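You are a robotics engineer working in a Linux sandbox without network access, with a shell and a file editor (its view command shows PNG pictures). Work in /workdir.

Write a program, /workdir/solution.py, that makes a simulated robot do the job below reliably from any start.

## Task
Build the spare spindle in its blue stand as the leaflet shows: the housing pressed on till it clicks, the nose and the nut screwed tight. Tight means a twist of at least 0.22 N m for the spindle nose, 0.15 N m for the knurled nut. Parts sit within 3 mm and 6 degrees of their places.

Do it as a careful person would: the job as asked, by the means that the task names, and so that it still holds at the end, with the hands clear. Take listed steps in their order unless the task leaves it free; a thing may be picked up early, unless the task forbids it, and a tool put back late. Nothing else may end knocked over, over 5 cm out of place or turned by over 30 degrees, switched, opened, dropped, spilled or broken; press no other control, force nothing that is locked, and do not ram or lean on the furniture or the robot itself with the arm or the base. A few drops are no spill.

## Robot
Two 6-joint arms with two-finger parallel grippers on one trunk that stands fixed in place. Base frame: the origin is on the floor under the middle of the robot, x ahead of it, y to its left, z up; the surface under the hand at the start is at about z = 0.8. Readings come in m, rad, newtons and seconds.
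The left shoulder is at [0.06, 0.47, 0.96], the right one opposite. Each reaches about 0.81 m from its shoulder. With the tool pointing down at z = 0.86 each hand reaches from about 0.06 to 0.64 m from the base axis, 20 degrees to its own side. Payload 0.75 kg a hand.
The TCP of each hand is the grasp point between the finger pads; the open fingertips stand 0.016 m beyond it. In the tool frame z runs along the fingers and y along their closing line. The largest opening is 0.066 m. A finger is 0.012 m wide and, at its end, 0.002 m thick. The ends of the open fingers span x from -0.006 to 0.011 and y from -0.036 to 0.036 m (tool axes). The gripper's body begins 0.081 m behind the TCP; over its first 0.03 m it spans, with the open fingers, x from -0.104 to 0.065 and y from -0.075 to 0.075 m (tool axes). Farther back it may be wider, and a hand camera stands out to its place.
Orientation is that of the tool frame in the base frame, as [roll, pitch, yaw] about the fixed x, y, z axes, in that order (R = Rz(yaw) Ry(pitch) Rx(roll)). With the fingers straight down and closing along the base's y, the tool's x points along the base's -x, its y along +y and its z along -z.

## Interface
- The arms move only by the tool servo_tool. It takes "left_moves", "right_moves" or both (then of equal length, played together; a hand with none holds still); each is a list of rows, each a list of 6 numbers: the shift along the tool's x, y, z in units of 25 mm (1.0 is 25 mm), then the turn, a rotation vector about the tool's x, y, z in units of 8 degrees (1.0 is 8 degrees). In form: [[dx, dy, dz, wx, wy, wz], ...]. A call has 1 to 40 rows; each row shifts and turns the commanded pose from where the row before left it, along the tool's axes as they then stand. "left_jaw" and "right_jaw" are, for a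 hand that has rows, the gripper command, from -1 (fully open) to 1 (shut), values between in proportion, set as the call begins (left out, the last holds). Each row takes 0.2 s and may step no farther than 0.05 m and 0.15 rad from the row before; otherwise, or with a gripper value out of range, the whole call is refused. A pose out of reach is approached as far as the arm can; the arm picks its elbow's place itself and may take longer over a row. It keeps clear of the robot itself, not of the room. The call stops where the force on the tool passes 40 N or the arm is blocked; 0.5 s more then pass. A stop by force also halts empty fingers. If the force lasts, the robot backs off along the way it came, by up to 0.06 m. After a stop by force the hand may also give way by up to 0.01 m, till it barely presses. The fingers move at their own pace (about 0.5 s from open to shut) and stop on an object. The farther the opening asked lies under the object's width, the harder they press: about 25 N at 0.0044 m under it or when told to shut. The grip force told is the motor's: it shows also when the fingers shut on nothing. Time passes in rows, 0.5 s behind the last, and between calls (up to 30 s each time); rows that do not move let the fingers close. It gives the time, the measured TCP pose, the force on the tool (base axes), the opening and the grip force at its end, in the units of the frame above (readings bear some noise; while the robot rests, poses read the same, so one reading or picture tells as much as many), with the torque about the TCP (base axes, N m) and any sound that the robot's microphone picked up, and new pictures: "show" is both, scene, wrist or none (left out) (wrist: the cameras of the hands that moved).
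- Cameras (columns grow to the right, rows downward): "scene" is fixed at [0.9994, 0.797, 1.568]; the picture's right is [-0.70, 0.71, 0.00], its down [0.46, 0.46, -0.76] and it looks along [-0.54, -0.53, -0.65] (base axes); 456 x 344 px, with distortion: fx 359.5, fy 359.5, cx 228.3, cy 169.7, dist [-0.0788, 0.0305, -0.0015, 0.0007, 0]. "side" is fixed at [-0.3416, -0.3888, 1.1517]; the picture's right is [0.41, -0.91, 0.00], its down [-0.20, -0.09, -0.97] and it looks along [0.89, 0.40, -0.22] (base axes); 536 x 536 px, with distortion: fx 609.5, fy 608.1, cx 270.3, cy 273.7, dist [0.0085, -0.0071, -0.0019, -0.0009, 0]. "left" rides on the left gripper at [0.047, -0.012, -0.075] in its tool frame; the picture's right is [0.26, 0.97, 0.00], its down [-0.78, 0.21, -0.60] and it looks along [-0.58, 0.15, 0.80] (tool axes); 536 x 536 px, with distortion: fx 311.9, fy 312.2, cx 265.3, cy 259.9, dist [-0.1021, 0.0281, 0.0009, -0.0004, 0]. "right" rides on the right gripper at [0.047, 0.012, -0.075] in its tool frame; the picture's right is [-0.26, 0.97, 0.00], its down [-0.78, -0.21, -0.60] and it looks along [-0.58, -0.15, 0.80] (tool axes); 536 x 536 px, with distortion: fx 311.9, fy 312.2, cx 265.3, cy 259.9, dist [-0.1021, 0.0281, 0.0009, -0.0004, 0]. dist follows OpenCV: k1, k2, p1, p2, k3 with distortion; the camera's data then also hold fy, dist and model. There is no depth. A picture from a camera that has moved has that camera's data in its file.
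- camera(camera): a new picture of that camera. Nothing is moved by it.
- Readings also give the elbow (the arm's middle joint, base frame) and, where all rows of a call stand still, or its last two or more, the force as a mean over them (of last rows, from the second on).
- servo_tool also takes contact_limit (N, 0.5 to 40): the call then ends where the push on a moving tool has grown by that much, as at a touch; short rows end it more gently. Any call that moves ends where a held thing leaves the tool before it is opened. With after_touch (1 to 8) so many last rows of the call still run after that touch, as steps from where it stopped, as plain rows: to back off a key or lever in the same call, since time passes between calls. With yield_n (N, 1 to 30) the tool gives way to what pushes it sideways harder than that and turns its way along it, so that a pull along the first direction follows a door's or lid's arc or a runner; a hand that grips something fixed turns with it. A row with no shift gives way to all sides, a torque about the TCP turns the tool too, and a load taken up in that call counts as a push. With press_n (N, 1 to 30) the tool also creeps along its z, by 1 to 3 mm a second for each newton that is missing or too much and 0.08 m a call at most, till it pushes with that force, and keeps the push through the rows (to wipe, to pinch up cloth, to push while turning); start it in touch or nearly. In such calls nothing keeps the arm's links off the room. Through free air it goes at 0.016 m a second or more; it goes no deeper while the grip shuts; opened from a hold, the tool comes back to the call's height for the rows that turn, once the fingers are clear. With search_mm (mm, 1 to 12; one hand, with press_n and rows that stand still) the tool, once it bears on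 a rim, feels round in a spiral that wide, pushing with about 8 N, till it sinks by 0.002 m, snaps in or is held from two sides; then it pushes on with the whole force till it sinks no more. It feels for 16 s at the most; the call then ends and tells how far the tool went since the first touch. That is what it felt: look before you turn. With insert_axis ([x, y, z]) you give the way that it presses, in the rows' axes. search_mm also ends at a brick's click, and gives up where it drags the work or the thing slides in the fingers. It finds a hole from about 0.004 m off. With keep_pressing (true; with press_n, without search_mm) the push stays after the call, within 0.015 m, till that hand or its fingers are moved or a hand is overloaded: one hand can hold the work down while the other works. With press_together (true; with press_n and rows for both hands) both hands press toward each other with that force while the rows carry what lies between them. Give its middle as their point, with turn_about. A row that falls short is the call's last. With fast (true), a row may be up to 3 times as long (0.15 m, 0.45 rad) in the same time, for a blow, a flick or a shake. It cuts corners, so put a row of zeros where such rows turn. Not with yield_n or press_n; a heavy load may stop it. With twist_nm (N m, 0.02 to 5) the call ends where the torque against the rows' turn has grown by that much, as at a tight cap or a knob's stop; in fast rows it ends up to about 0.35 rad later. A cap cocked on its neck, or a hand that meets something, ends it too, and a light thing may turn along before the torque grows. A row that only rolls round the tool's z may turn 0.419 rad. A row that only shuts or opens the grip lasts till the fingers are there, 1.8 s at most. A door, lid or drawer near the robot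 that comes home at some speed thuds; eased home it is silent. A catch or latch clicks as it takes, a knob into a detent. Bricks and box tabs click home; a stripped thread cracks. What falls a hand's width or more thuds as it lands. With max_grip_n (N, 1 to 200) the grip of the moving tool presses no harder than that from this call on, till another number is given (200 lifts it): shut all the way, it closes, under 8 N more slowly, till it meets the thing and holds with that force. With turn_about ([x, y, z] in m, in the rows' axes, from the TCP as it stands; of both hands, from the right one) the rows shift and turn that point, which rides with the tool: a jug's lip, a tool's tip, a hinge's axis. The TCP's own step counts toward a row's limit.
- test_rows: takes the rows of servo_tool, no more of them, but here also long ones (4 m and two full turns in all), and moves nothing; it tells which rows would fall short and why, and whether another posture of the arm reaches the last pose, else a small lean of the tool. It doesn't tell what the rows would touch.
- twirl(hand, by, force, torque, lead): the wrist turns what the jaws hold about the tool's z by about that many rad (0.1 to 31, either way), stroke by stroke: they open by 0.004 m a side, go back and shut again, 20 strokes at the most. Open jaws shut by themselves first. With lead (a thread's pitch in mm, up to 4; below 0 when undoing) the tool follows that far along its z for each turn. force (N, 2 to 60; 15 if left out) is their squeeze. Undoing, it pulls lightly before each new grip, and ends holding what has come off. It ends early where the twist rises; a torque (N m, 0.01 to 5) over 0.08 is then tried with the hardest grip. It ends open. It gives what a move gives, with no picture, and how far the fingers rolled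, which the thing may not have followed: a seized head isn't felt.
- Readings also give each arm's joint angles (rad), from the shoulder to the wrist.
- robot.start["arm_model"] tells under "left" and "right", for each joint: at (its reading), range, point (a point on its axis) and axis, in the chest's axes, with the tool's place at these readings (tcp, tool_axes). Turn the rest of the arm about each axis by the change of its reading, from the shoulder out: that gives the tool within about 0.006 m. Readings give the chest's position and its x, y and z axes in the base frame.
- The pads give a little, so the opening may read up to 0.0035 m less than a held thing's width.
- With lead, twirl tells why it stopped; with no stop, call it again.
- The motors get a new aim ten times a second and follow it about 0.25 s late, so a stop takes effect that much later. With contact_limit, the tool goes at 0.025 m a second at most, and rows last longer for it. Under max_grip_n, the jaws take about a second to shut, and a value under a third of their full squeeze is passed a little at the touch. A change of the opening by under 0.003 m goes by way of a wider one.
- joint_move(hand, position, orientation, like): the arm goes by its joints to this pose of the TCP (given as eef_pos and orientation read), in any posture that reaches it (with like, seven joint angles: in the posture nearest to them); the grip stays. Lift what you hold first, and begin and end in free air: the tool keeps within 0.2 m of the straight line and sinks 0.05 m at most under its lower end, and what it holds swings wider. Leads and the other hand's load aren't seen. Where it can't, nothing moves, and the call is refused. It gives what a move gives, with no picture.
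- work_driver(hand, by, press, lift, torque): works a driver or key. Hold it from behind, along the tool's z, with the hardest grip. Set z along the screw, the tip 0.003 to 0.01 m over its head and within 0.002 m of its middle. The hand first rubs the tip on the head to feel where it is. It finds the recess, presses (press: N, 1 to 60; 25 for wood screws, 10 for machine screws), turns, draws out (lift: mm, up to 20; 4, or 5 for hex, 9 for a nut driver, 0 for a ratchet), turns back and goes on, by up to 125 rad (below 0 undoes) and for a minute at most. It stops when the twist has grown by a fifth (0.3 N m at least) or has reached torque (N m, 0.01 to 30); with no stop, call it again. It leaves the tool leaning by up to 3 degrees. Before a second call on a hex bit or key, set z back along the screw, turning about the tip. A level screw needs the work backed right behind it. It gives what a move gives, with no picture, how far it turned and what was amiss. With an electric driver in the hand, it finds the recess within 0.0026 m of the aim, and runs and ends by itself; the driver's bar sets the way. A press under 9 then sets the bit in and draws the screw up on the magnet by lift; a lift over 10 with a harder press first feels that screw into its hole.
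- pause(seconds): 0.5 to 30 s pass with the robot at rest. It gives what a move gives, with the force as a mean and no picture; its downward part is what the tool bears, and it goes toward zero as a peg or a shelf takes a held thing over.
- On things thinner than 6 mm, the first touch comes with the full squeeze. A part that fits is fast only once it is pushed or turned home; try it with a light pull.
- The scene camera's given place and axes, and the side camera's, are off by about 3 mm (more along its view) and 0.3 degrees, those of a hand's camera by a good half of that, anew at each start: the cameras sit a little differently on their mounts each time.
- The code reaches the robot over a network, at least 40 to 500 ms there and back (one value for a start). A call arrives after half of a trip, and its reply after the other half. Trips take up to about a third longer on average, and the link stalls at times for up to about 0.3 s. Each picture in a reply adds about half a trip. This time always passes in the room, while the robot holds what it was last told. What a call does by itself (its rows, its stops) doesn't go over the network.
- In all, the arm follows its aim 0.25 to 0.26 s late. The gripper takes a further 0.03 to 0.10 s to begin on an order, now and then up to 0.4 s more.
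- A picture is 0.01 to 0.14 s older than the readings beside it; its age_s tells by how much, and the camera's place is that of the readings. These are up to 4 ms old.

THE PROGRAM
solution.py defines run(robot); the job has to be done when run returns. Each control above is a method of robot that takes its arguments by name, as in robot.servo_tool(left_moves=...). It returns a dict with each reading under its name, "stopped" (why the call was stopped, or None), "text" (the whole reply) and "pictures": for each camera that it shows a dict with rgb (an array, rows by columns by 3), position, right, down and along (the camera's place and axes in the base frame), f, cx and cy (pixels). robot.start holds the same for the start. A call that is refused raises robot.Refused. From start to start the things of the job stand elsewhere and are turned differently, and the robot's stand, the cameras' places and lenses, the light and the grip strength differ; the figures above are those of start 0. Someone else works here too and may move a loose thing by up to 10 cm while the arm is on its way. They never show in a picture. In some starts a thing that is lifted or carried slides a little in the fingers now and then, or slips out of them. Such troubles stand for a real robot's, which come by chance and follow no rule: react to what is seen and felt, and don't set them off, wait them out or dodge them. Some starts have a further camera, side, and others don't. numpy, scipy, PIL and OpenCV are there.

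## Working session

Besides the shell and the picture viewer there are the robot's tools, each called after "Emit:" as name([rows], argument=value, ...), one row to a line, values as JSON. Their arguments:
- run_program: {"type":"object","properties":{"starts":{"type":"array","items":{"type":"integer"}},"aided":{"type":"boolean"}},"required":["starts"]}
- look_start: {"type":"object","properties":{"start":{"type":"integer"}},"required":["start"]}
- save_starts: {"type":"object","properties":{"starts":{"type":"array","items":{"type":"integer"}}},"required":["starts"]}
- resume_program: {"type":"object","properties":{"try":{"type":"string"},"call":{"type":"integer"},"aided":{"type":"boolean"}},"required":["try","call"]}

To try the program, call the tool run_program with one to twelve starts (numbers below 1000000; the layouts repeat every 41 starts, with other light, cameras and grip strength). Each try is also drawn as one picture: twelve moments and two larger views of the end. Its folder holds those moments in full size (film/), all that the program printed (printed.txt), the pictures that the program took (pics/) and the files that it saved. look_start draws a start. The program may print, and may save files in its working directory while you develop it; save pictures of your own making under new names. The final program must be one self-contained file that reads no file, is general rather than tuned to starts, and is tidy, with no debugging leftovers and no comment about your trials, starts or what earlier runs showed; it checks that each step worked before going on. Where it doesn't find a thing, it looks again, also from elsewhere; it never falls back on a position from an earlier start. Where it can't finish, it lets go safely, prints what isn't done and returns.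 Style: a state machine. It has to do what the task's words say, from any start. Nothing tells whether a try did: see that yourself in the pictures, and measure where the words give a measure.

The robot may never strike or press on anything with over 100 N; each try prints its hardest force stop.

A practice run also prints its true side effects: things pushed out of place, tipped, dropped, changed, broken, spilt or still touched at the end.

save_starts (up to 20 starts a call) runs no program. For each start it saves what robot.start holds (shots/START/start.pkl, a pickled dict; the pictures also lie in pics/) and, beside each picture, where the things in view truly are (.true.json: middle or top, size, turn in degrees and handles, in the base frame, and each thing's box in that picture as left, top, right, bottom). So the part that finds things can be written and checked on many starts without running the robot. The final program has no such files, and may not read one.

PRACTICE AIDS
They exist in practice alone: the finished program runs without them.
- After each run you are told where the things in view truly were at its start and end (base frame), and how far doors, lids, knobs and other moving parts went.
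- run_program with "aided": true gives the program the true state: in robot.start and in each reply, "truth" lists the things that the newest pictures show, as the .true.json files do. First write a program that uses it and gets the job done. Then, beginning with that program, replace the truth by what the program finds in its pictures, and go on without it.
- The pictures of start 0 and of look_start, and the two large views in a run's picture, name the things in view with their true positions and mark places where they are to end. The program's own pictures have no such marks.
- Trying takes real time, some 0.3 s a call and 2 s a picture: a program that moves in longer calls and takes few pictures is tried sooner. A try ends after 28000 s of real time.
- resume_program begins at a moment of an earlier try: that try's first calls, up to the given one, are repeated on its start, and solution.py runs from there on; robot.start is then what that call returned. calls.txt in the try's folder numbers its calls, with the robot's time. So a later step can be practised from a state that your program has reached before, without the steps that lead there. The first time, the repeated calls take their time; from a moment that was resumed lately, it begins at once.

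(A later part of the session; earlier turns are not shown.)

```bash
cd /workdir; cat src/10_geometry.py src/30_kit.py src/50_arm.py
```

```text
"""Builds the spare spindle in its blue stand, in the order of the leaflet.

All places are kept in the frame of the kit board: the origin is on the mat under the middle of the stand, z is up.
The hand cameras fit wire models to the edges in their pictures. That finds the parts, and it also corrects each
arm's readings, which are off by some degrees.
"""
import collections
import enum
import functools
import itertools
import re

import cv2
import numpy as np
from scipy.sparse.csgraph import dijkstra
from scipy.spatial import ConvexHull
from scipy.spatial.distance import cdist
from scipy.spatial.transform import Rotation

MM = 1e-3
DEG = np.pi / 180
UP = np.array([0.0, 0.0, 1.0])


def note(*words):
    pass


# ---------------------------------------------------------------- geometry

def unit(v):
    return v / (np.linalg.norm(v, axis=-1, keepdims=True) + 1e-15)


def cross(a, b):
    return a[..., [1, 2, 0]] * b[..., [2, 0, 1]] - a[..., [2, 0, 1]] * b[..., [1, 2, 0]]


def angle_between(a, b):
    return np.arccos(np.clip(unit(a) @ unit(b), -1, 1))


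def wrapped(angle):
    return (angle + np.pi) % (2 * np.pi) - np.pi


def about_y(a):
    c, s = np.cos(a), np.sin(a)
    return np.array([[c, 0, s], [0, 1, 0], [-s, 0, c]])


def about_z(a):
    c, s = np.cos(a), np.sin(a)
    return np.array([[c, -s, 0], [s, c, 0], [0, 0, 1]])


def rotation(vector):
    return cv2.Rodrigues(np.asarray(vector, float))[0]


def rotation_vector(matrix):
    return Rotation.from_matrix(matrix).as_rotvec()


def swing(a, b):
    """The least rotation that takes direction a to direction b."""
    axis = cross(a, b)
    if np.linalg.norm(axis) < 1e-9:
        axis = cross(a, np.array([0.6, 0.48, 0.64]))
    return rotation(unit(axis) * angle_between(a, b))


def frame(turn=None, place=(0, 0, 0)):
    pose = np.eye(4)
    if turn is not None:
        pose[:3, :3] = turn
    pose[:3, 3] = place
    return pose


def inverse(pose):
    return frame(pose[:3, :3].T, -pose[:3, 3] @ pose[:3, :3])


def apply(pose, points):
    return points @ pose[:3, :3].T + pose[:3, 3]


def shifted(pose, by):
    return frame(pose[:3, :3], pose[:3, 3] + by)


def backed_off(pose, by):
    return pose @ frame(None, -UP * by)


def moved(pose, twist):
    """The pose shifted by twist[:3] and turned by twist[3:] about its own origin."""
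    return frame(rotation(twist[3:]) @ pose[:3, :3], pose[:3, 3] + twist[:3])


def twist_between(start, end):
    return np.concatenate([end[:3, 3] - start[:3, 3], rotation_vector(end[:3, :3] @ start[:3, :3].T)])


def turned_about(pose, point, turn):
    return frame(turn @ pose[:3, :3], turn @ (pose[:3, 3] - point) + point)


def circle(count, phase=0.0):
    a = phase + np.arange(count) * 2 * np.pi / count
    return np.stack([np.cos(a), np.sin(a), 0 * a], 1)


def spread(place, turn):
    """Covariance of a pose from the deviations of its place and of its turn (one number or three each)."""
    return np.diag(np.concatenate([np.broadcast_to(place, 3), np.broadcast_to(turn, 3)]) ** 2)
# ---------------------------------------------------------------- the kit

MAT_LEVEL = 0.81    # over the floor, roughly
TABLE, TABLE_EDGE = -10 * MM, -168 * MM
MAT_COLOUR = np.array([0.88, 1.0, 1.14])
STAND_TOP = 33 * MM
BOARD = Thing("board", box((-125, 135), (-280, 280), (-10, -2)), frame())

PROFILES = {
    "rear cover": [(5.1, 0), (25, 0), (26, 0.9), (26, 19), (21.8, 19), (21.8, 24.8), (20.6, 26), (14.2, 26), (13.2, 24.9),
                   (13.2, 20), (5.1, 20)],
    "small bearing": [(5.3, 0), (7.2, 0), (10.9, 0), (12.7, 0), (12.7, 12), (10.9, 12), (7.2, 12), (5.3, 12)],
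    "rotor": [(0, 0), (4.8, 0), (4.8, 28), (7.7, 28), (7.7, 33), (14.5, 33), (14.5, 39.3), (14.5, 71.4), (14.5, 77.7),
              (12.3, 80), (9.9, 80), (9.9, 88), (7.2, 88), (7.2, 146.3), (7.2, 154.8), (5.3, 156), (5.3, 140), (0, 140)],
    "motor housing": [(22, 0), (26.1, 0), (26.1, 10.2), (26.1, 26.2), (26.1, 65), (23.8, 65), (23.8, 73.8), (23, 75),
                      (20.3, 75), (20.3, 60), (16, 60), (16, 10), (22, 10)],
    "cooling fan": [(8, 0), (19, 0), (19, 10), (17.4, 10), (10.6, 10), (8.3, 10)],
    "large bearing": [(8, 0), (9.7, 0), (14, 0), (15.7, 0), (15.7, 13), (14, 13), (9.7, 13), (8, 13)],
    "spindle nose": [(24.5, 0), (27.6, 0), (27.6, 18.9), (20.1, 36), (8, 36), (8, 32), (24.5, 14)],
    "dust ring": [(7.7, 0), (14.1, 0), (14.1, 9), (8.5, 9), (7.7, 7.9)],
    "brass collet": [(3.2, 0), (3.9, 0), (5.2, 9.7), (5.9, 9.7), (5.9, 18), (3.9, 18), (3.2, 17)],
    "long trimming burr": [(0, 0), (2.3, 0), (2.8, 0.8), (2.8, 28.5), (4, 28.5), (4, 31.4), (3.4, 31.4), (3.4, 50), (0, 50)],
    "knurled nut": [(7.7, 0), (12.6, 0), (12.6, 18), (10.3, 22.6), (4.5, 22.6), (4.5, 18.5), (7.7, 18.5)],
}

# name: height of the grip on the part, height of its foot when it first meets its seat, and when it is home
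PLACES = {
    "rear cover": (13, 33, 25),
    "small bearing": (9.5, 51, 45),
    "rotor": (66, 57, 29),
    "motor housing": (50, 185, 45),
    "cooling fan": (6, 185, 117),
    "large bearing": (8, 185, 127),
    "spindle nose": (11, 185, 110),
    "dust ring": (5.5, 185, 146),
    "brass collet": (15, 185, 175),
    "long trimming burr": (41, 193, 175),
    "knurled nut": (11, 225, 174),
}

# name: colour, the faces of the profile that have it (all, if none are named), and the height at which it shows best
PAINTS = {
    "rear cover": ("dark", (), 14),
    "small bearing": ("red", (1, 5), 12),
    "rotor": ("dark", (6,), 10),
    "motor housing": ("blue", (2,), 14),
    "cooling fan": ("yellow", (), 7),
    "large bearing": ("blue", (1, 5), 13),
    "spindle nose": ("dark", (), 17),
    "dust ring": ("red", (), 6),
    "brass collet": ("yellow", (), 9),
    "long trimming burr": ("dark", (), 3),
    "knurled nut": ("dark", (), 11),
}
HOLDERS = {"rotor": [(80, 225, 2)], "long trimming burr": [(90, -220, 0), (20, -220, 0)]}
GUIDES = {"rear cover": None, "small bearing": "rear cover", "rotor": "small bearing", "long trimming burr": "brass collet"}
TWO_FACED = ("small bearing", "cooling fan", "large bearing", "dust ring")

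# What is held against a thread, the twists that are asked and aimed at, its length as an angle, and the grip on it.
Thread = collections.namedtuple("Thread", "body asked aim length squeeze")
THREADS = {"spindle nose": Thread("motor housing", 0.22, 0.29, 1400 * DEG, 16),
           "knurled nut": Thread("rotor", 0.15, 0.24, 1520 * DEG, 200)}
THREAD_LENGTH = 4 * MM
# name: the height at which it is held, and how deep between the fingers
HOLDS = {"motor housing": (80 * MM, 8 * MM), "rotor": (165.5 * MM, MM)}


class Part(Thing):
    def __init__(self, name):
        super().__init__(name, Lathe(PROFILES[name]))
        self.grip, self.entry, self.seat = np.array(PLACES[name]) * MM
        self.width = 2 * self.shape.radius_at(self.grip)
        self.colour, faces, level = PAINTS[name]
        self.painted, self.paint_level = faces or range(len(self.shape.start)), level * MM
        self.landing = self.seat + THREAD_LENGTH * (name in THREADS)
        self.holders = [frame(None, np.array(place) * MM) for place in HOLDERS.get(name, ())]
        self.sure = self.seated = False
        self.turned = 0


def over_board(x, y, beyond):
    return (abs(x - 5 * MM) < 130 * MM + beyond) & (abs(y) < 280 * MM + beyond)


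def fixtures():
    """What is fixed to the board."""
    def at(x, y):
        return frame(None, (x * MM, y * MM, 0))
    return [Thing("board", Block(260, 560, -10, -0.5, 0.1), at(5, 0)),
            Thing("mat", Block(254, 554, -1, 0, 0.1), at(5, 0)),
            Thing("label", Block(13, 130, -1, 0.2, 0.1), at(-113, 0)),
            Thing("stand", Stand(), at(0, 0)),
            Thing("rotor block", Block(47, 47, 0, 30, 4.6), at(80, 225)),
            Thing("burr block", Block(103.5, 35, 0, 12, 4.7), at(55, -220))]


def furniture():
    """What stands around the board."""
    shelf = [(x, y, z) for x in (-120, 215) for y, z in ((-365, 365), (-365, 325), (-520, 225), (-520, 400))]
    easel = [(x, y, z) for y in (300, 770) for x, z in ((-110, -10), (10, 265), (40, 265), (130, -10))]
    return [Hull(shelf), Hull(easel), box((-175, 700), (-700, -490), (-10, 600)),
            box((170, 400), (-105, -70), (85, 135)), box((270, 400), (-125, -50), (-10, 135)),
            box((320, 650), (-300, 200), (-10, 280)), box((245, 345), (180, 600), (-10, 100)),
            box((-900, -180), (-900, 900), (-100, 25))]
# ---------------------------------------------------------------- arms

UPPER_ARM, FOREARM, HAND, BEND = 0.30594, 0.3, 0.1997, 0.1974
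LOWEST = np.array([-3.0, -1.75, 0.1, -2.9, 0.2, -2.9])
HIGHEST = np.array([3.0, 1.17, 3.0, 2.9, 2.1, 2.9])
SLACK = np.array([2.5, 8.0, 7.0, 2.0, 4.0, 1.5]) * 1e-3    # half of each joint's dead band, rad
SAG = np.array([0.0, -8.0, -7.5, 0.0, -2.0, 0.0]) * 1e-3   # command less reading in the middle of that band
STIFFNESS = np.array([43.0, 265.0, 227.0, 10.4, 37.0, 10.4])  # N m per rad
FULL_OPENING = 0.066
PINCH = np.array([4.0, 0, 15.0]) * MM                       # where the fingertips bear on a part

# One finger, in the tool frame less half the opening: its tip and its root, and the edges that its camera sees well.
FINGER = [[(x, y, 15.9) for x in (-1.6, 8.4) for y in (0, 1.6)] + [(x, y, -37) for x in (-20, 19) for y in (5, 24.5)],
          [(x, y, z) for y in (5.5, 27) for x, z in
           ((19, -37), (26, -44), (28, -51), (25, -58), (19, -81), (-21, -81), (-25.5, -52), (-20, -37))]]
FINGER_EDGES = np.array([[(-3.02, 0.22, 11.45), (-23.67, 5.90, -46.53)], [(-0.96, -0.17, 15.64), (7.31, 0.08, 16.36)],
                         [(0.81, 2.00, -5.16), (-15.66, 6.43, -52.02)], [(2.49, 1.92, -4.32), (9.50, 5.25, -39.49)],
                         [(9.28, 2.34, 11.82), (14.92, 14.76, -16.41)]]) * MM
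FINGER_HULLS = [(side, Hull(np.array(corners) * (1, side, 1))) for corners in FINGER for side in (-1, 1)]
PALM_HULLS = [box((-104, -20), (-24, 24), (-130, -81)), box((-34, 30), (-75, 75), (-112, -81)),
              box((25, 65), (-35, 35), (-112, -70)), box((-45, 45), (-45, 45), (-235, -112))]


def hand_hulls(tool, opening):
    return ([Thing("finger", hull, shifted(tool, tool[:3, 1] * side * opening / 2)) for side, hull in FINGER_HULLS]
            + [Thing("palm", hull, tool) for hull in PALM_HULLS])


class FingerEdges:
    """The edges of both open fingers, as a shape."""
    middle = np.zeros(3)

    def __init__(self, opening):
        t = np.linspace(0, 1, 25)[:, None, None]
        start, end = FINGER_EDGES[:, 0], FINGER_EDGES[:, 1]
        points = (start + t * (end - start)).reshape(-1, 3) + (0, opening / 2, 0)
        tangents = np.tile(unit(end - start), (len(t), 1))
        self.points, self.tangents = (np.vstack([v, v * (1, -1, 1)]) for v in (points, tangents))

    def edges(self, eye, step):
        return self.points, self.tangents, 0 * self.points, np.zeros(len(self.points), int)

    def hides(self, points, eye):
        return np.zeros(len(points), bool)


class Arm:
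    """One arm: its readings, its command, and a Kalman filter on how the true pose differs from the read one.

    The filter's states are offsets of the six joints, sag of three of them, a shift and a tilt of the shoulder, an
    offset of the tool, and a rest that holds only near the present posture.
    """
    REST = np.repeat([0.7 * MM, 0.15 * DEG], 3)
    PRIOR = np.concatenate([np.array([1.5, 1, 1, 3, 3, 3]) * DEG, np.full(3, 1 * DEG), np.array([20, 20, 10]) * MM,
                            np.full(2, 0.3 * DEG), np.repeat([1 * MM, 0.2 * DEG], 3), REST])

    def __init__(self, side, reply):
        self.side, self.sign = side, 1 if side == "left" else -1
        self.shoulder = np.array([0.06, 0.47 * self.sign, 0.96])
        self.base = frame()
        self.forget()
        self.read(reply)
        self.edges = np.array([SAG - SLACK, SAG + SLACK])
        self.reset_aim()
        self.jaw = FULL_OPENING
        self.held = self.in_hand = None
        self.mount = None
        self.parked = np.array([-1.15 * self.sign, -0.8, 2.25, 0, 1.1, 0])

    def forget(self):
        self.errors, self.doubt = np.zeros(len(self.PRIOR)), np.diag(self.PRIOR ** 2)
        self.seen_at, self.calibrated = None, False

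    # kinematics as the motors tell it, in the robot's frame

    def links(self, q):
        """The tool's pose, and each joint's axis with a point on it."""
        waist = about_z(q[0])
        fore = waist @ about_y(q[1] + q[2])
        rolled = fore @ about_z(q[3])
        tool = rolled @ about_y(q[4]) @ about_z(q[5])
        elbow = self.shoulder + UPPER_ARM * (waist @ about_y(q[1] + BEND))[:, 2]
        wrist = elbow + FOREARM * fore[:, 2]
        axes = np.array([UP, waist[:, 1], waist[:, 1], fore[:, 2], rolled[:, 1], tool[:, 2]])
        return frame(tool, wrist + HAND * tool[:, 2]), axes, np.array([self.shoulder] * 2 + [elbow] + [wrist] * 3)

    def forward(self, q):
        return self.links(q)[0]

    def jacobian(self, q, point=np.zeros(3)):
        """Twist of a point of the tool for each joint's turn."""
        tool, axes, pivots = self.links(q)
        return np.hstack([cross(axes, apply(tool, point) - pivots), axes]).T

    def backward(self, tool):
        """Joints for a pose, with the elbow up and the wrist bent forward; None if it is out of reach."""
        x, y, z = wrist = tool[:3, 3] - HAND * tool[:3, 2] - self.shoulder
        bend = (wrist @ wrist - UPPER_ARM ** 2 - FOREARM ** 2) / (2 * UPPER_ARM * FOREARM)
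        if abs(bend) > 1:
            return None
        waist, elbow = np.arctan2(y, x), np.arccos(bend)
        lift = np.arctan2(np.hypot(x, y), z) - np.arctan2(FOREARM * np.sin(elbow), UPPER_ARM + FOREARM * bend)
        hand = (about_z(waist) @ about_y(lift + elbow)).T @ tool[:3, :3]
        return np.array([waist, lift - BEND, elbow + BEND, np.arctan2(hand[1, 2], hand[0, 2]),
                         np.arccos(np.clip(hand[2, 2], -1, 1)), np.arctan2(hand[2, 1], -hand[2, 0])])

    def nearest(self, tool, q, damping=0.003):
        """Joints for a pose, found by small steps from q."""
        for _ in range(6):
            jacobian, miss = self.jacobian(q), twist_between(self.forward(q), tool)
            q = q + np.linalg.solve(jacobian.T @ jacobian + damping ** 2 * np.eye(6), jacobian.T @ miss)
        return q

    def read(self, reply):
        def value(name):
            return np.array(reply[f"{self.side}_{name}"], float)
        joints = value("joint angles")[[0, 1, 3, 4, 5, 6]] * np.array([-self.sign, 1, 1, -self.sign, 1, -self.sign])
        pose = frame(Rotation.from_euler("xyz", value("orientation")).as_matrix(), value("eef_pos"))
        self.q = self.nearest(pose, joints, 0.02)
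        self.unexplained = inverse(self.forward(self.q)) @ pose
        self.opening = float(value("gripper_width"))
        self.force, self.torque = value("force"), value("torque")

    # the true pose, in the board's frame

    def tool_at(self, q, errors=None):
        e = self.errors if errors is None else errors
        upper, fore, hand = np.sin(q[1] + BEND), np.sin(q[1] + q[2]), np.sin(q[1] + q[2] + q[4] * np.cos(q[3]))
        sag = np.array([0, e[6] * (0.55 * upper + 0.35 * fore + 0.1 * hand), e[7] * (0.78 * fore + 0.22 * hand),
                        0, e[8] * hand, 0])
        tool = turned_about(self.forward(q + e[:6] + sag), self.shoulder, rotation([e[12], e[13], 0]))
        return moved(self.base @ shifted(tool, e[9:12]) @ moved(frame(), e[14:20]), e[20:])

    @property
    def tool(self):
        return self.tool_at(self.q) @ self.unexplained

    def joints_for(self, tool, near=None):
        """The readings at which the tool truly has that pose; None if it is out of reach."""
        q = self.backward(inverse(self.base) @ tool) if near is None else near
        for _ in range(3 if near is None else 4):
            if q is None:
                return None
            wanted = self.forward(q) @ inverse(self.tool_at(q)) @ tool
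            q = self.backward(wanted) if near is None else self.nearest(wanted, q)
        return q

    def heading(self, point):
        """The bearing of a point from the shoulder."""
        x, y, _ = point - apply(self.base, self.shoulder)
        return np.arctan2(y, x)

    def strain(self, q):
        """How awkward a posture is; infinite if the arm cannot take it."""
        if q is None or (q < LOWEST).any() or (q > HIGHEST).any() or q[2] < 0.52:
            return np.inf
        return (min((q[3] / 0.9) ** 2, 1 + abs(q[3]) / 2) + (q[5] / 2.5) ** 2 + (max(0.85 - q[2], 0) / 0.3) ** 2
                + (max(0.42 - q[4], 0) / 0.12) ** 2)

    def spheres(self, q):
        """Spheres (x, y, z, radius) around the forearm and the hand."""
        tool, _, pivots = self.links(q)
        forearm = pivots[2] + np.linspace(0, 1, 6)[:, None] * (pivots[3] - pivots[2])
        hand = np.array([(0, 0, -150, 50), (0, 45, -100, 40), (0, -45, -100, 40), (35, 0, -95, 38), (-68, 0, -100, 42)]
                        + [(0, side * (self.opening / MM / 2 + y), z, r) for side in (-1, 1)
                           for y, z, r in ((15, -50, 30), (10, -18, 20), (3, 6, 12))]) * MM
        points = apply(self.base, np.vstack([forearm, apply(tool, hand[:, :3])]) + self.errors[9:12])
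        return np.column_stack([points, np.concatenate([np.full(6, 0.045), hand[:, 3]])])

    def cloud(self, q, opening):
        """Points (x, y, z, radius) of the forearm and the hand."""
        points = np.vstack([apply(hull.pose, hull.shape.wires) for hull in hand_hulls(self.tool_at(q), opening)])
        return np.vstack([self.spheres(q)[:6], np.column_stack([points, np.full(len(points), 4 * MM)])])

    def camera(self):
        """The camera's pose, and its change with each state of the filter."""
        if self.seen_at is not None:
            keep = np.exp(-np.abs(self.q - self.seen_at).sum() / 1.0 - 0.02)
            scale = np.concatenate([np.ones(20), np.full(6, keep)])
            self.errors = self.errors * scale
            self.doubt = self.doubt * np.outer(scale, scale) + np.diag((1 - scale ** 2) * self.PRIOR ** 2)
        self.seen_at = self.q
        mount = self.unexplained @ self.mount
        pose = self.tool_at(self.q) @ mount
        slopes = [twist_between(pose, self.tool_at(self.q, self.errors + step) @ mount) / 1e-6
                  for step in np.eye(len(self.errors)) * 1e-6]
        return pose, np.array(slopes).T

    def view(self, picture):
        pose, slopes = self.camera()
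        view = View(picture, pose, slopes @ self.doubt @ slopes.T)
        for hull in hand_hulls(self.tool, self.opening)[:4]:
            corners = hull.shape.corners
            t = np.linspace(0, 1, 7)[:, None, None, None]
            points = apply(hull.pose, (corners[:, None] * t + corners * (1 - t)).reshape(-1, 3))
            points = points[(points - view.eye) @ view.pose[:3, 2] > 8 * MM]
            cv2.fillConvexPoly(view.mask, cv2.convexHull(np.round(view.project(points)).astype(np.int32)), 1)
        view.mask = cv2.dilate(view.mask, cv2.getStructuringElement(cv2.MORPH_ELLIPSE, (9, 9)))
        view.slopes = slopes
        return view

    def learn(self, view):
        """Takes a view's fitted camera pose into the filter."""
        slopes = view.slopes
        before = slopes @ self.doubt @ slopes.T
        gain = self.doubt @ slopes.T @ np.linalg.inv(before)
        self.doubt = self.doubt - gain @ (before - view.doubt) @ gain.T
        for _ in range(3):
            pose = self.tool_at(self.q) @ self.unexplained @ self.mount
            self.errors = self.errors + gain @ twist_between(pose, view.pose)

    def find_mount(self, picture, reply):
        """Finds how the camera sits on the hand from the edges of the open fingers."""
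        read = frame(Rotation.from_euler("xyz", reply[f"{self.side}_orientation"]).as_matrix(),
                     reply[f"{self.side}_eef_pos"])
        view = View(picture, inverse(read) @ camera_pose(picture), spread(1.5 * MM, 0.2 * DEG))
        fit([view], [Thing("fingers", FingerEdges(self.opening), frame())], [[]], (6, 4, 3, 2, 1.3, 0.9, 0.7))
        self.mount = view.pose

    # commands

    def band(self, q):
        """Command less reading of each joint while it turns back and forth. The shoulder's band grows with the reach."""
        reach = max(0, 0.55 * np.sin(q[1] + BEND) + 0.4 * np.sin(q[1] + q[2]))
        return self.edges - np.outer([43e-3, 7e-3], [0, reach, 0, 0, 0, 0])

    def reset_aim(self):
        """At the start and after a stop the command lies in the middle of the dead bands."""
        self.edges = self.edges - self.edges.mean(0) + SAG
        self.aim = self.forward(self.q + self.band(self.q).mean(0))

    def lag(self):
        return self.nearest(self.aim, self.q, 0.02) - self.q

    def learn_band(self, before):
        """A joint that has just moved freely stands at an edge of its dead band, which shows where that edge lies."""
        motion, (low, high) = self.q - before, self.lag() - self.band(self.q)
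        back, forth = (0.9 * np.clip(sense * motion / 3e-3 - 0.7, 0, 1) for sense in (-1, 1))
        low, high = np.where(low < 0, 0.7 + back / 4, back) * low, np.where(high > 0, 0.7 + forth / 4, forth) * high
        width = np.clip(self.edges[1] - self.edges[0] + 0.3 * (high - low), 1.2 * SLACK, 3.5 * SLACK)
        edges = np.where(abs(low) > abs(high), self.edges[0] + low + np.outer([0, 1], width),
                         self.edges[1] + high - np.outer([1, 0], width))
        if np.abs(edges.mean(0) - SAG).max() < 0.05:
            self.edges = edges

    def rows(self, path, pace, push):
        """Rows along a path of joints. Each joint's command leads by its dead band, and by what makes the push.

        The pace is a share of the longest plain row. From 1 on each point of the path is one row; over 1 a fast one.
        """
        low, high = self.band(self.q)
        rows, last, within = [], self.q, np.clip((self.lag() - low) / (high - low), 0, 1)
        for goal in path:
            jacobian, (low, high) = self.jacobian(last), self.band(goal)
            within = np.clip(within + (goal - last) / 4e-3, 0, 1)
            lead = low + within * (high - low) + jacobian.T @ push / STIFFNESS
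            travel = np.abs(jacobian * (goal - last))
            length = max(np.linalg.norm(travel[:3].sum(1)) / 0.05, np.linalg.norm(travel[3:].sum(1)) / 0.17)
            count = int(length / pace) if pace < 1 else 0
            for share in np.linspace(0, 1, count + 2)[0 if count else 1:]:
                rows += self.rows_to(self.forward(last + share * (goal - last) + lead), pace=max(1, pace))
            last = goal
        return rows

    def rows_to(self, aim, step=0.047, pace=1):
        twist = twist_between(self.aim, aim)
        count = 1 + int(max(np.linalg.norm(twist[:3]) / step, np.linalg.norm(twist[3:]) / 0.148) / pace)
        rows = []
        for _ in range(count):
            local = twist.reshape(2, 3) @ self.aim[:3, :3] / count
            rows.append([float(v) for v in (local / [[0.025], [8 * DEG]]).ravel()])
            self.aim = moved(self.aim, twist / count)
        return rows

    def nudged(self, point, shift, turn):
        """The command that shifts a point of the tool so far, though some joints may stay within their dead bands."""
        low, high = self.band(self.q)
        lag, jacobian = np.clip(self.lag(), low, high), self.jacobian(self.q)
        joints = np.linalg.solve(jacobian.T @ jacobian + 1e-4 * np.eye(6), jacobian.T)
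        here = apply(self.tool_at(self.q), point)
        lever = np.array([apply(self.tool_at(self.q + step), point) - here for step in np.eye(6) * 1e-6]).T / 1e-6
        command = np.concatenate([shift, turn]).reshape(2, 3) @ self.base[:3, :3]
        for _ in range(200):
            lead = lag + joints @ command.ravel()
            command[0] += 0.4 * (shift - lever @ (lead - np.clip(lead, low, high))) @ self.base[:3, :3]
        return moved(self.aim, command.ravel())

    def slant(self, q, aside):
        """A steep way down, per unit of height, along which neither the shoulder nor the elbow has to turn back."""
        _, axes, pivots = self.links(q)
        shoulder, elbow = cross(axes[1], pivots[3] - pivots[1:3])
        way = 0.5 * shoulder / -shoulder[2] + 0.5 * elbow / -elbow[2] + UP
        return self.base[:3, :3] @ (way / max(1, np.linalg.norm(way) / 0.3) - UP + aside * axes[1])


def camera_pose(picture):
    axes = np.column_stack([picture["right"], picture["down"], picture["along"]])
    return frame(Rotation.from_matrix(axes).as_matrix(), picture["position"])
```

```bash
cd /workdir; cat src/60_cell.py src/65_finding.py
```

```text
# ---------------------------------------------------------------- the robot at the bench

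AGREED = 0.33    # share of the known edges that a picture has to show for its camera's pose to count


class Trouble(Exception):
    """A step did not work."""


class Cell:
    """Both arms and what is known of the things around them."""

    def __init__(self, robot):
        self.robot = robot
        self.arms = [Arm(side, robot.start) for side in ("left", "right")]
        self.fixtures = fixtures()
        self.parts = {name: Part(name) for name in PROFILES}
        self.furniture = furniture()
        self.dice = np.random.default_rng(0)
        self.latched, self.lost_at = False, None

    def other(self, arm):
        return self.arms[arm is self.arms[0]]

    def known_parts(self):
        return [part for part in self.parts.values() if part.pose is not None]

    def spindle(self):
        return [part for part in self.parts.values() if part.seated]

    # calls

    def take(self, reply):
        for sound in re.findall("snap|pop", str(reply.get("heard"))):
            self.latched = sound == "snap"
        for arm in self.arms:
            arm.read(reply)
            if arm.held:
                arm.held.pose = arm.tool @ arm.in_hand
        return reply

    def servo(self, rows, **options):
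        """Plays rows for one or both arms, with the jaws as last wished."""
        length = max(len(r) for r in rows.values())
        rows = {arm: r + [[0.0] * 6] * (length - len(r)) for arm, r in rows.items()}
        jaws = {f"{arm.side}_jaw": float(np.clip(1 - 2 * arm.jaw / FULL_OPENING, -1, 1)) for arm in rows}
        for first in range(0, length, 40):
            moves = {f"{arm.side}_moves": r[first:first + 40] for arm, r in rows.items()}
            reply = self.take(self.robot.servo_tool(**moves, **jaws, **options))
            if "out of reach" in reply["text"]:
                reply = {**reply, "stopped": "a pose was out of reach"}
            if reply["stopped"]:
                for arm in rows:
                    arm.reset_aim()
                break
        for arm in self.arms:
            if arm.held and arm.opening < arm.held.width - min(6 * MM, 0.6 * arm.held.width):
                part, arm.held = arm.held, None
                self.lost_at, part.pose = part.middle, None
                raise Trouble(f"the {part.name} slipped out of the {arm.side} hand")
        return reply

    def follow(self, paths, pace=0.8, push=(0, 0, 0, 0, 0, 0), free=True, wait=0, **options):
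        """Moves arms along paths of joints. `push` is the force and torque that the tool should bring to bear."""
        rows = {arm: [[0.0] * 6] * wait + arm.rows(path, pace, (np.reshape(push, (2, 3)) @ arm.base[:3, :3]).ravel())
                for arm, path in paths.items()}
        before = {arm: ([arm.q] + list(path))[-2] for arm, path in paths.items()}
        reply = self.servo(rows, **options, **({"fast": True} if pace > 1 else {}))
        if free and not reply["stopped"]:
            for arm in paths:
                arm.learn_band(before[arm])
        return reply

    def line(self, arm, goal, step=10 * MM):
        """Joints along the straight line from the tool's pose to the goal."""
        start = arm.tool
        twist = twist_between(start, goal)
        count = 1 + int(max(np.linalg.norm(twist[:3]) / step, np.linalg.norm(twist[3:]) / 0.2))
        path = [arm.q]
        for share in np.arange(1, count + 1) / count:
            path.append(arm.joints_for(moved(start, twist * share) @ inverse(arm.unexplained), path[-1]))
        return path[1:]

    def slide(self, arm, goal, **options):
        return self.follow({arm: self.line(arm, goal)}, **options)

    def nudge(self, arm, point, to, turn=(0, 0, 0), free=True, **options):
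        """Moves a point of the tool to a place nearby."""
        before, aim = arm.q, arm.nudged(point, to - apply(arm.tool, point), turn)
        reply = self.servo({arm: arm.rows_to(aim, 5 * MM)}, **options)
        if free and not reply["stopped"]:
            arm.learn_band(before)
        return reply

    def press(self, arm, force, **options):
        """Makes the fingertips push down with that force, beyond the joints' friction."""
        (low, high), lead = arm.band(arm.q), -force * arm.jacobian(arm.q, PINCH)[2] / STIFFNESS
        lead += (low + high + np.clip(lead / 2e-3, -1, 1) * (high - low)) / 2
        return self.servo({arm: arm.rows_to(arm.forward(arm.q + lead))}, **options)

    def relax(self, arm, **options):
        """Sets the command to the middle of the dead bands, where the arm neither presses nor creeps."""
        return self.press(arm, 0, **options)

    def come_down(self, arm, tool):
        """Travels to a pose by way of a point above it, so that the joints arrive turning as they do on the way down."""
        goal = arm.joints_for(tool)
        self.travel(arm, goal if goal is None else goal - np.array([0, 0.06, 0.03, 0, -0.09, 0]))
        self.drive(arm, [goal], pace=0.3)

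    def set_jaw(self, arm, opening, rows=3, **options):
        arm.jaw = opening
        return self.servo({arm: [[0.0] * 6] * rows}, **options)

    # looking

    def pictures(self, *arms):
        return self.servo({arm: [[0.0] * 6] for arm in arms}, show="wrist")["pictures"]

    def views(self, *arms):
        pictures = self.pictures(*arms)
        return {arm: arm.view(pictures[arm.side]) for arm in arms}

    def hiders(self, arm):
        other = self.other(arm)
        return [BOARD] + self.fixtures[3:] + self.known_parts() + hand_hulls(other.tool, other.opening)

    def measure(self, views, things=(), widths=(3, 2, 1.3, 0.9, 0.7)):
        """Fits the cameras to the fixtures, and those of the things that are in doubt to the pictures."""
        support = fit(list(views.values()), self.fixtures + list(things), [self.hiders(arm) for arm in views], widths)
        for arm, view in views.items():
            counts, shares = np.array([value for (seen, _), value in support.items() if seen is view]).T
            view.agreement = counts @ shares / (counts.sum() + 10)
            if view.agreement > AGREED:
                arm.learn(view)
        for arm in self.arms:
            if arm.held in things:
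                arm.in_hand = inverse(arm.tool) @ arm.held.pose
        note("measure", views, things, support)
        return support

    def calibrate(self, views, things=()):
        for arm, view in views.items():
            unsure = np.sqrt(np.diag(view.doubt)[3:].max())
            if unsure > 0.4 * DEG:
                span = min(9 * DEG, 3 * unsure)
                turn_onto_edges(view, self.fixtures + list(things), arm.tool[:3, 3], span, span / 8)
        return self.measure(views, things, (7, 5, 4, 3, 2, 1.3, 0.9, 0.7))

    # keeping clear

    def cloud(self, arm, leaving_out=(), other_at=None):
        """Points (x, y, z, radius) of all that the arm has to keep clear of, with the other arm as it is or at a posture."""
        other = self.other(arm)
        things = [t for t in self.fixtures[3:] + self.known_parts() if t is not arm.held and t not in leaving_out]
        points = np.vstack([apply(thing.pose, thing.shape.cloud) for thing in things])
        return np.vstack([np.column_stack([points, np.zeros(len(points))]),
                          other.cloud(other.q if other_at is None else other_at, other.opening)])

    def clearance(self, arm, q, cloud, opening=None, carrying=True):
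        """How far the hand, the forearm and what is held keep from the cloud, the board and the table."""
        tool = arm.tool_at(q)
        near = cloud[np.linalg.norm(cloud[:, :3] - apply(tool, UP * -0.08), axis=1) - cloud[:, 3] < 0.2]
        gaps = [0.05]
        for hull in hand_hulls(tool, opening or max(arm.opening, arm.jaw)):
            margin = 0 if hull.name == "finger" else 3 * MM
            gaps.append(height_over_bench(apply(hull.pose, hull.shape.corners)) - margin)
            if len(near):
                gaps.append((hull.shape.distance(apply(inverse(hull.pose), near[:, :3])) - near[:, 3]).min() - margin)
        if carrying and arm.held:
            shape, pose = arm.held.shape, tool @ arm.in_hand
            gaps.append(height_over_bench(apply(pose, shape.cloud)))
            if len(near):
                local = apply(inverse(pose), near[:, :3]) - shape.middle
                gap = np.maximum(np.hypot(local[:, 0], local[:, 1]) - shape.radius, abs(local[:, 2]) - shape.middle[2])
                gaps.append((gap - near[:, 3]).min())
        high = cloud[cloud[:, 2] + cloud[:, 3] > 0.05]
        spheres = arm.spheres(q)
        forearm = spheres[:6]
        gaps += [(hull.distance(spheres[:, :3]) - spheres[:, 3]).min() for hull in self.furniture]
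        gaps.append((np.linalg.norm(high[:, None, :3] - forearm[:, :3], axis=2) - high[:, 3:] - forearm[:, 3]).min())
        return min(gaps)

    def route(self, arm, goal, margin):
        """The shortest clear path of joints to the goal, through a growing net of postures; None if there is none."""
        cloud, ends = self.cloud(arm), np.array([arm.q, goal])
        gaps, heights = np.array([(self.clearance(arm, q, cloud), arm.tool_at(q)[2, 3]) for q in ends]).T
        lengths = np.array([0.55, 0.55, 0.45, 0.15, 0.2, 0.08])

        def clear(q):
            away = np.linalg.norm((q - ends) * lengths, axis=1)
            return (arm.tool_at(q)[2, 3] > min(0.11, *(heights - 5 * MM + 0.2 * away))
                    and self.clearance(arm, q, cloud) > min(margin, *(gaps - MM + margin * away / 0.1)))

        def passable(a, b):
            count = int(np.abs(b - a) @ lengths / 0.02) + 1
            return all(clear(a + (b - a) * k / count) for k in sorted(range(1, count), key=lambda k: -(k & -k)))

        nodes, verdicts = [*ends, arm.parked], {}
        fresh = [end + by * np.array([0, -1, 0.15, 0, 0.85 * np.cos(end[3]), 0]) for end in ends for by in (0.12, 0.3, 0.6)]
        fresh += [np.array([waist, -0.5, 1.6, *end[3:]]) for end in ends if abs(end[3]) > 1 for waist in (end[0], arm.parked[0])]
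        fresh += [arm.nearest(pose, end, 0.05) for end in ends for by in (0.04, 0.1)
                  for pose in (backed_off(arm.forward(end), by), shifted(arm.forward(end), UP * by))]
        for _ in range(3):
            nodes += [q for q in np.clip(fresh, LOWEST, HIGHEST) if clear(q)]
            while True:
                costs = cdist(nodes * lengths, nodes * lengths) + 0.05
                for pair, verdict in verdicts.items():
                    costs[pair] = costs[pair] * verdict
                before, way = dijkstra(costs, indices=0, return_predecessors=True)[1], [1]
                while way[0] > 0:
                    way.insert(0, before[way[0]])
                if way[0] < 0:
                    break
                for a, b in zip(way, way[1:]):
                    if (a, b) not in verdicts:
                        verdicts[a, b] = verdicts[b, a] = passable(nodes[a], nodes[b])
                    if not verdicts[a, b]:
                        break
                else:
                    return [nodes[k] for k in way[1:]]
            fresh = [end + self.dice.normal(0, 0.06 / lengths) - (0, 0.1, 0, 0, 0, 0) for end in ends for _ in range(8)]
        return None

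    def way_to(self, arm, goal):
        return self.route(arm, goal, 18 * MM) or self.route(arm, goal, 11 * MM) or self.route(arm, goal, 6 * MM)

    def drive(self, arm, path, pace=0.8):
        reply = self.follow({arm: [q for corner in path[:-1] for q in (corner, corner)] + path[-1:]}, pace)
        if reply["stopped"]:
            raise Trouble(f"the {arm.side} arm was stopped: {reply['stopped']}")

    def travel(self, arm, goal):
        path = None if goal is None else self.way_to(arm, goal)
        if not path:
            raise Trouble(f"the {arm.side} arm has no clear way")
        self.drive(arm, path)

    def park(self, arm):
        if np.abs(arm.q - arm.parked).max() > 0.1:
            self.travel(arm, arm.parked)

    def fold(self):
        """Parks both arms before anything is known: each hand is drawn in to its shoulder before the waist turns."""
        tucked = [-1.0, 2.55, 0, 1.15, 0]
        reply = self.follow({arm: [np.array([waist, *tucked]) for waist in np.repeat([arm.q[0], arm.parked[0]], 2)]
                             + [arm.parked] for arm in self.arms})
        if reply["stopped"]:
            raise Trouble(f"the arms were stopped: {reply['stopped']}")


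def height_over_bench(points):
    outside = np.maximum(abs(points[:, 0] - 5 * MM) - 130 * MM, abs(points[:, 1]) - 280 * MM)
    return np.minimum(np.maximum(points[:, 2], outside), points[:, 2] - TABLE).min()


def leaning(point, heading, lean, pose=None):
    """The tool with its fingertips on a point of a pose's frame, leaning from that frame's axis, the camera low."""
    turn = about_z(heading) @ about_y(np.pi - lean)
    tool = frame(turn, point - turn @ PINCH)
    return tool if pose is None else pose @ tool
# ---------------------------------------------------------------- finding the board

def blueness(colours):
    red, blue = colours[..., 0], colours[..., 2]
    return np.clip((blue - red) / (blue + red + 40), -0.05, 0.35)


def board_pattern(x, y, stand_x, stand_y):
    """How blue the bench should look where a line of sight meets the mat's level and the stand's top."""
    on_stand = np.minimum(np.maximum(abs(x), abs(y)), np.maximum(abs(stand_x), abs(stand_y))) < 0.055
    return ((abs(x - 0.005) < 0.127) & (abs(y) < 0.277)) + 1.5 * on_stand


def find_board(views):
    """The board's origin in the frame of the views, to a few centimetres."""
    step = 0.01
    x, y = np.meshgrid(np.arange(0.05, 0.95, step), np.arange(-0.75, 0.75, step), indexing="ij")
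    points = np.stack([x, y, np.full_like(x, MAT_LEVEL)], -1)
    x, y = np.meshgrid(np.arange(-18, 19) * step, np.arange(-33, 34) * step, indexing="ij")
    pattern, score = board_pattern(x, y, x, y), 0
    for view in views:
        seen = view.shows(points).astype(float)
        blue = seen * blueness(view.colours(view.project(points)))
        n, p, pp, b, pb = (cv2.filter2D(image, -1, pattern ** power, borderType=cv2.BORDER_CONSTANT)
                           for image, power in ((seen, 0), (seen, 1), (seen, 2), (blue, 0), (blue, 1)))
        score = score + (pb - p * b / (n + 1)) / np.sqrt(pp - p * p / (n + 1) + 20)
    return points[np.unravel_index(score.argmax(), score.shape)]


def evolve(score, doubt, dice, rounds, count):
    """Draws twists, and narrows the draw round by round to those that score best. Gives its last mean and covariance."""
    mean = np.zeros(6)
    for _ in range(rounds):
        twists = dice.multivariate_normal(mean, doubt, count)
        best = twists[np.argsort(score(twists))[-count // 8:]] - mean
        mean, doubt = mean + best.mean(0), 0.75 * best.T @ best / len(best) + 0.25 * doubt
    return mean, doubt


def match_board(view, dice):
    """Moves a camera that is much in doubt to where the board's outlines fall best on the steps in blue that it sees."""
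    blue, free, doubt = blueness(view.smooth), (view.mask == 0).astype(np.float32), 2 * view.doubt
    for blur in (40, 10):
        around = cv2.blur(blue * free, (3 * blur,) * 2) / (cv2.blur(free, (3 * blur,) * 2) + 1e-6)
        contrast = (np.clip(cv2.blur(blue, (4, 4)) - around, -0.05, 0.05) * free).ravel().astype(float)
        drawn = dice.choice(contrast.size, 3000, p=contrast ** 2 / (contrast @ contrast))
        rays = view.rays(np.column_stack(np.unravel_index(drawn, blue.shape)[::-1])).astype(np.float32)

        def score(twists):
            x, y, z = Rotation.from_rotvec(twists[:, 3:]).as_matrix().astype(np.float32).transpose(1, 0, 2) @ rays.T
            eye_x, eye_y, eye_z = (view.eye + twists[:, :3]).astype(np.float32).T[..., None]
            reaches = [(level - eye_z) / np.minimum(z, -1e-3) for level in (0, STAND_TOP)]
            pattern = board_pattern(*(at + reach * way for reach in reaches for at, way in ((eye_x, x), (eye_y, y))))
            return pattern @ (np.sign(contrast[drawn]) - np.sign(contrast[drawn]).mean())

        view.pose, doubt = moved(view.pose, evolve(score, doubt, dice, 14, 200)[0]), spread(8 * MM, 1.5 * DEG)
```

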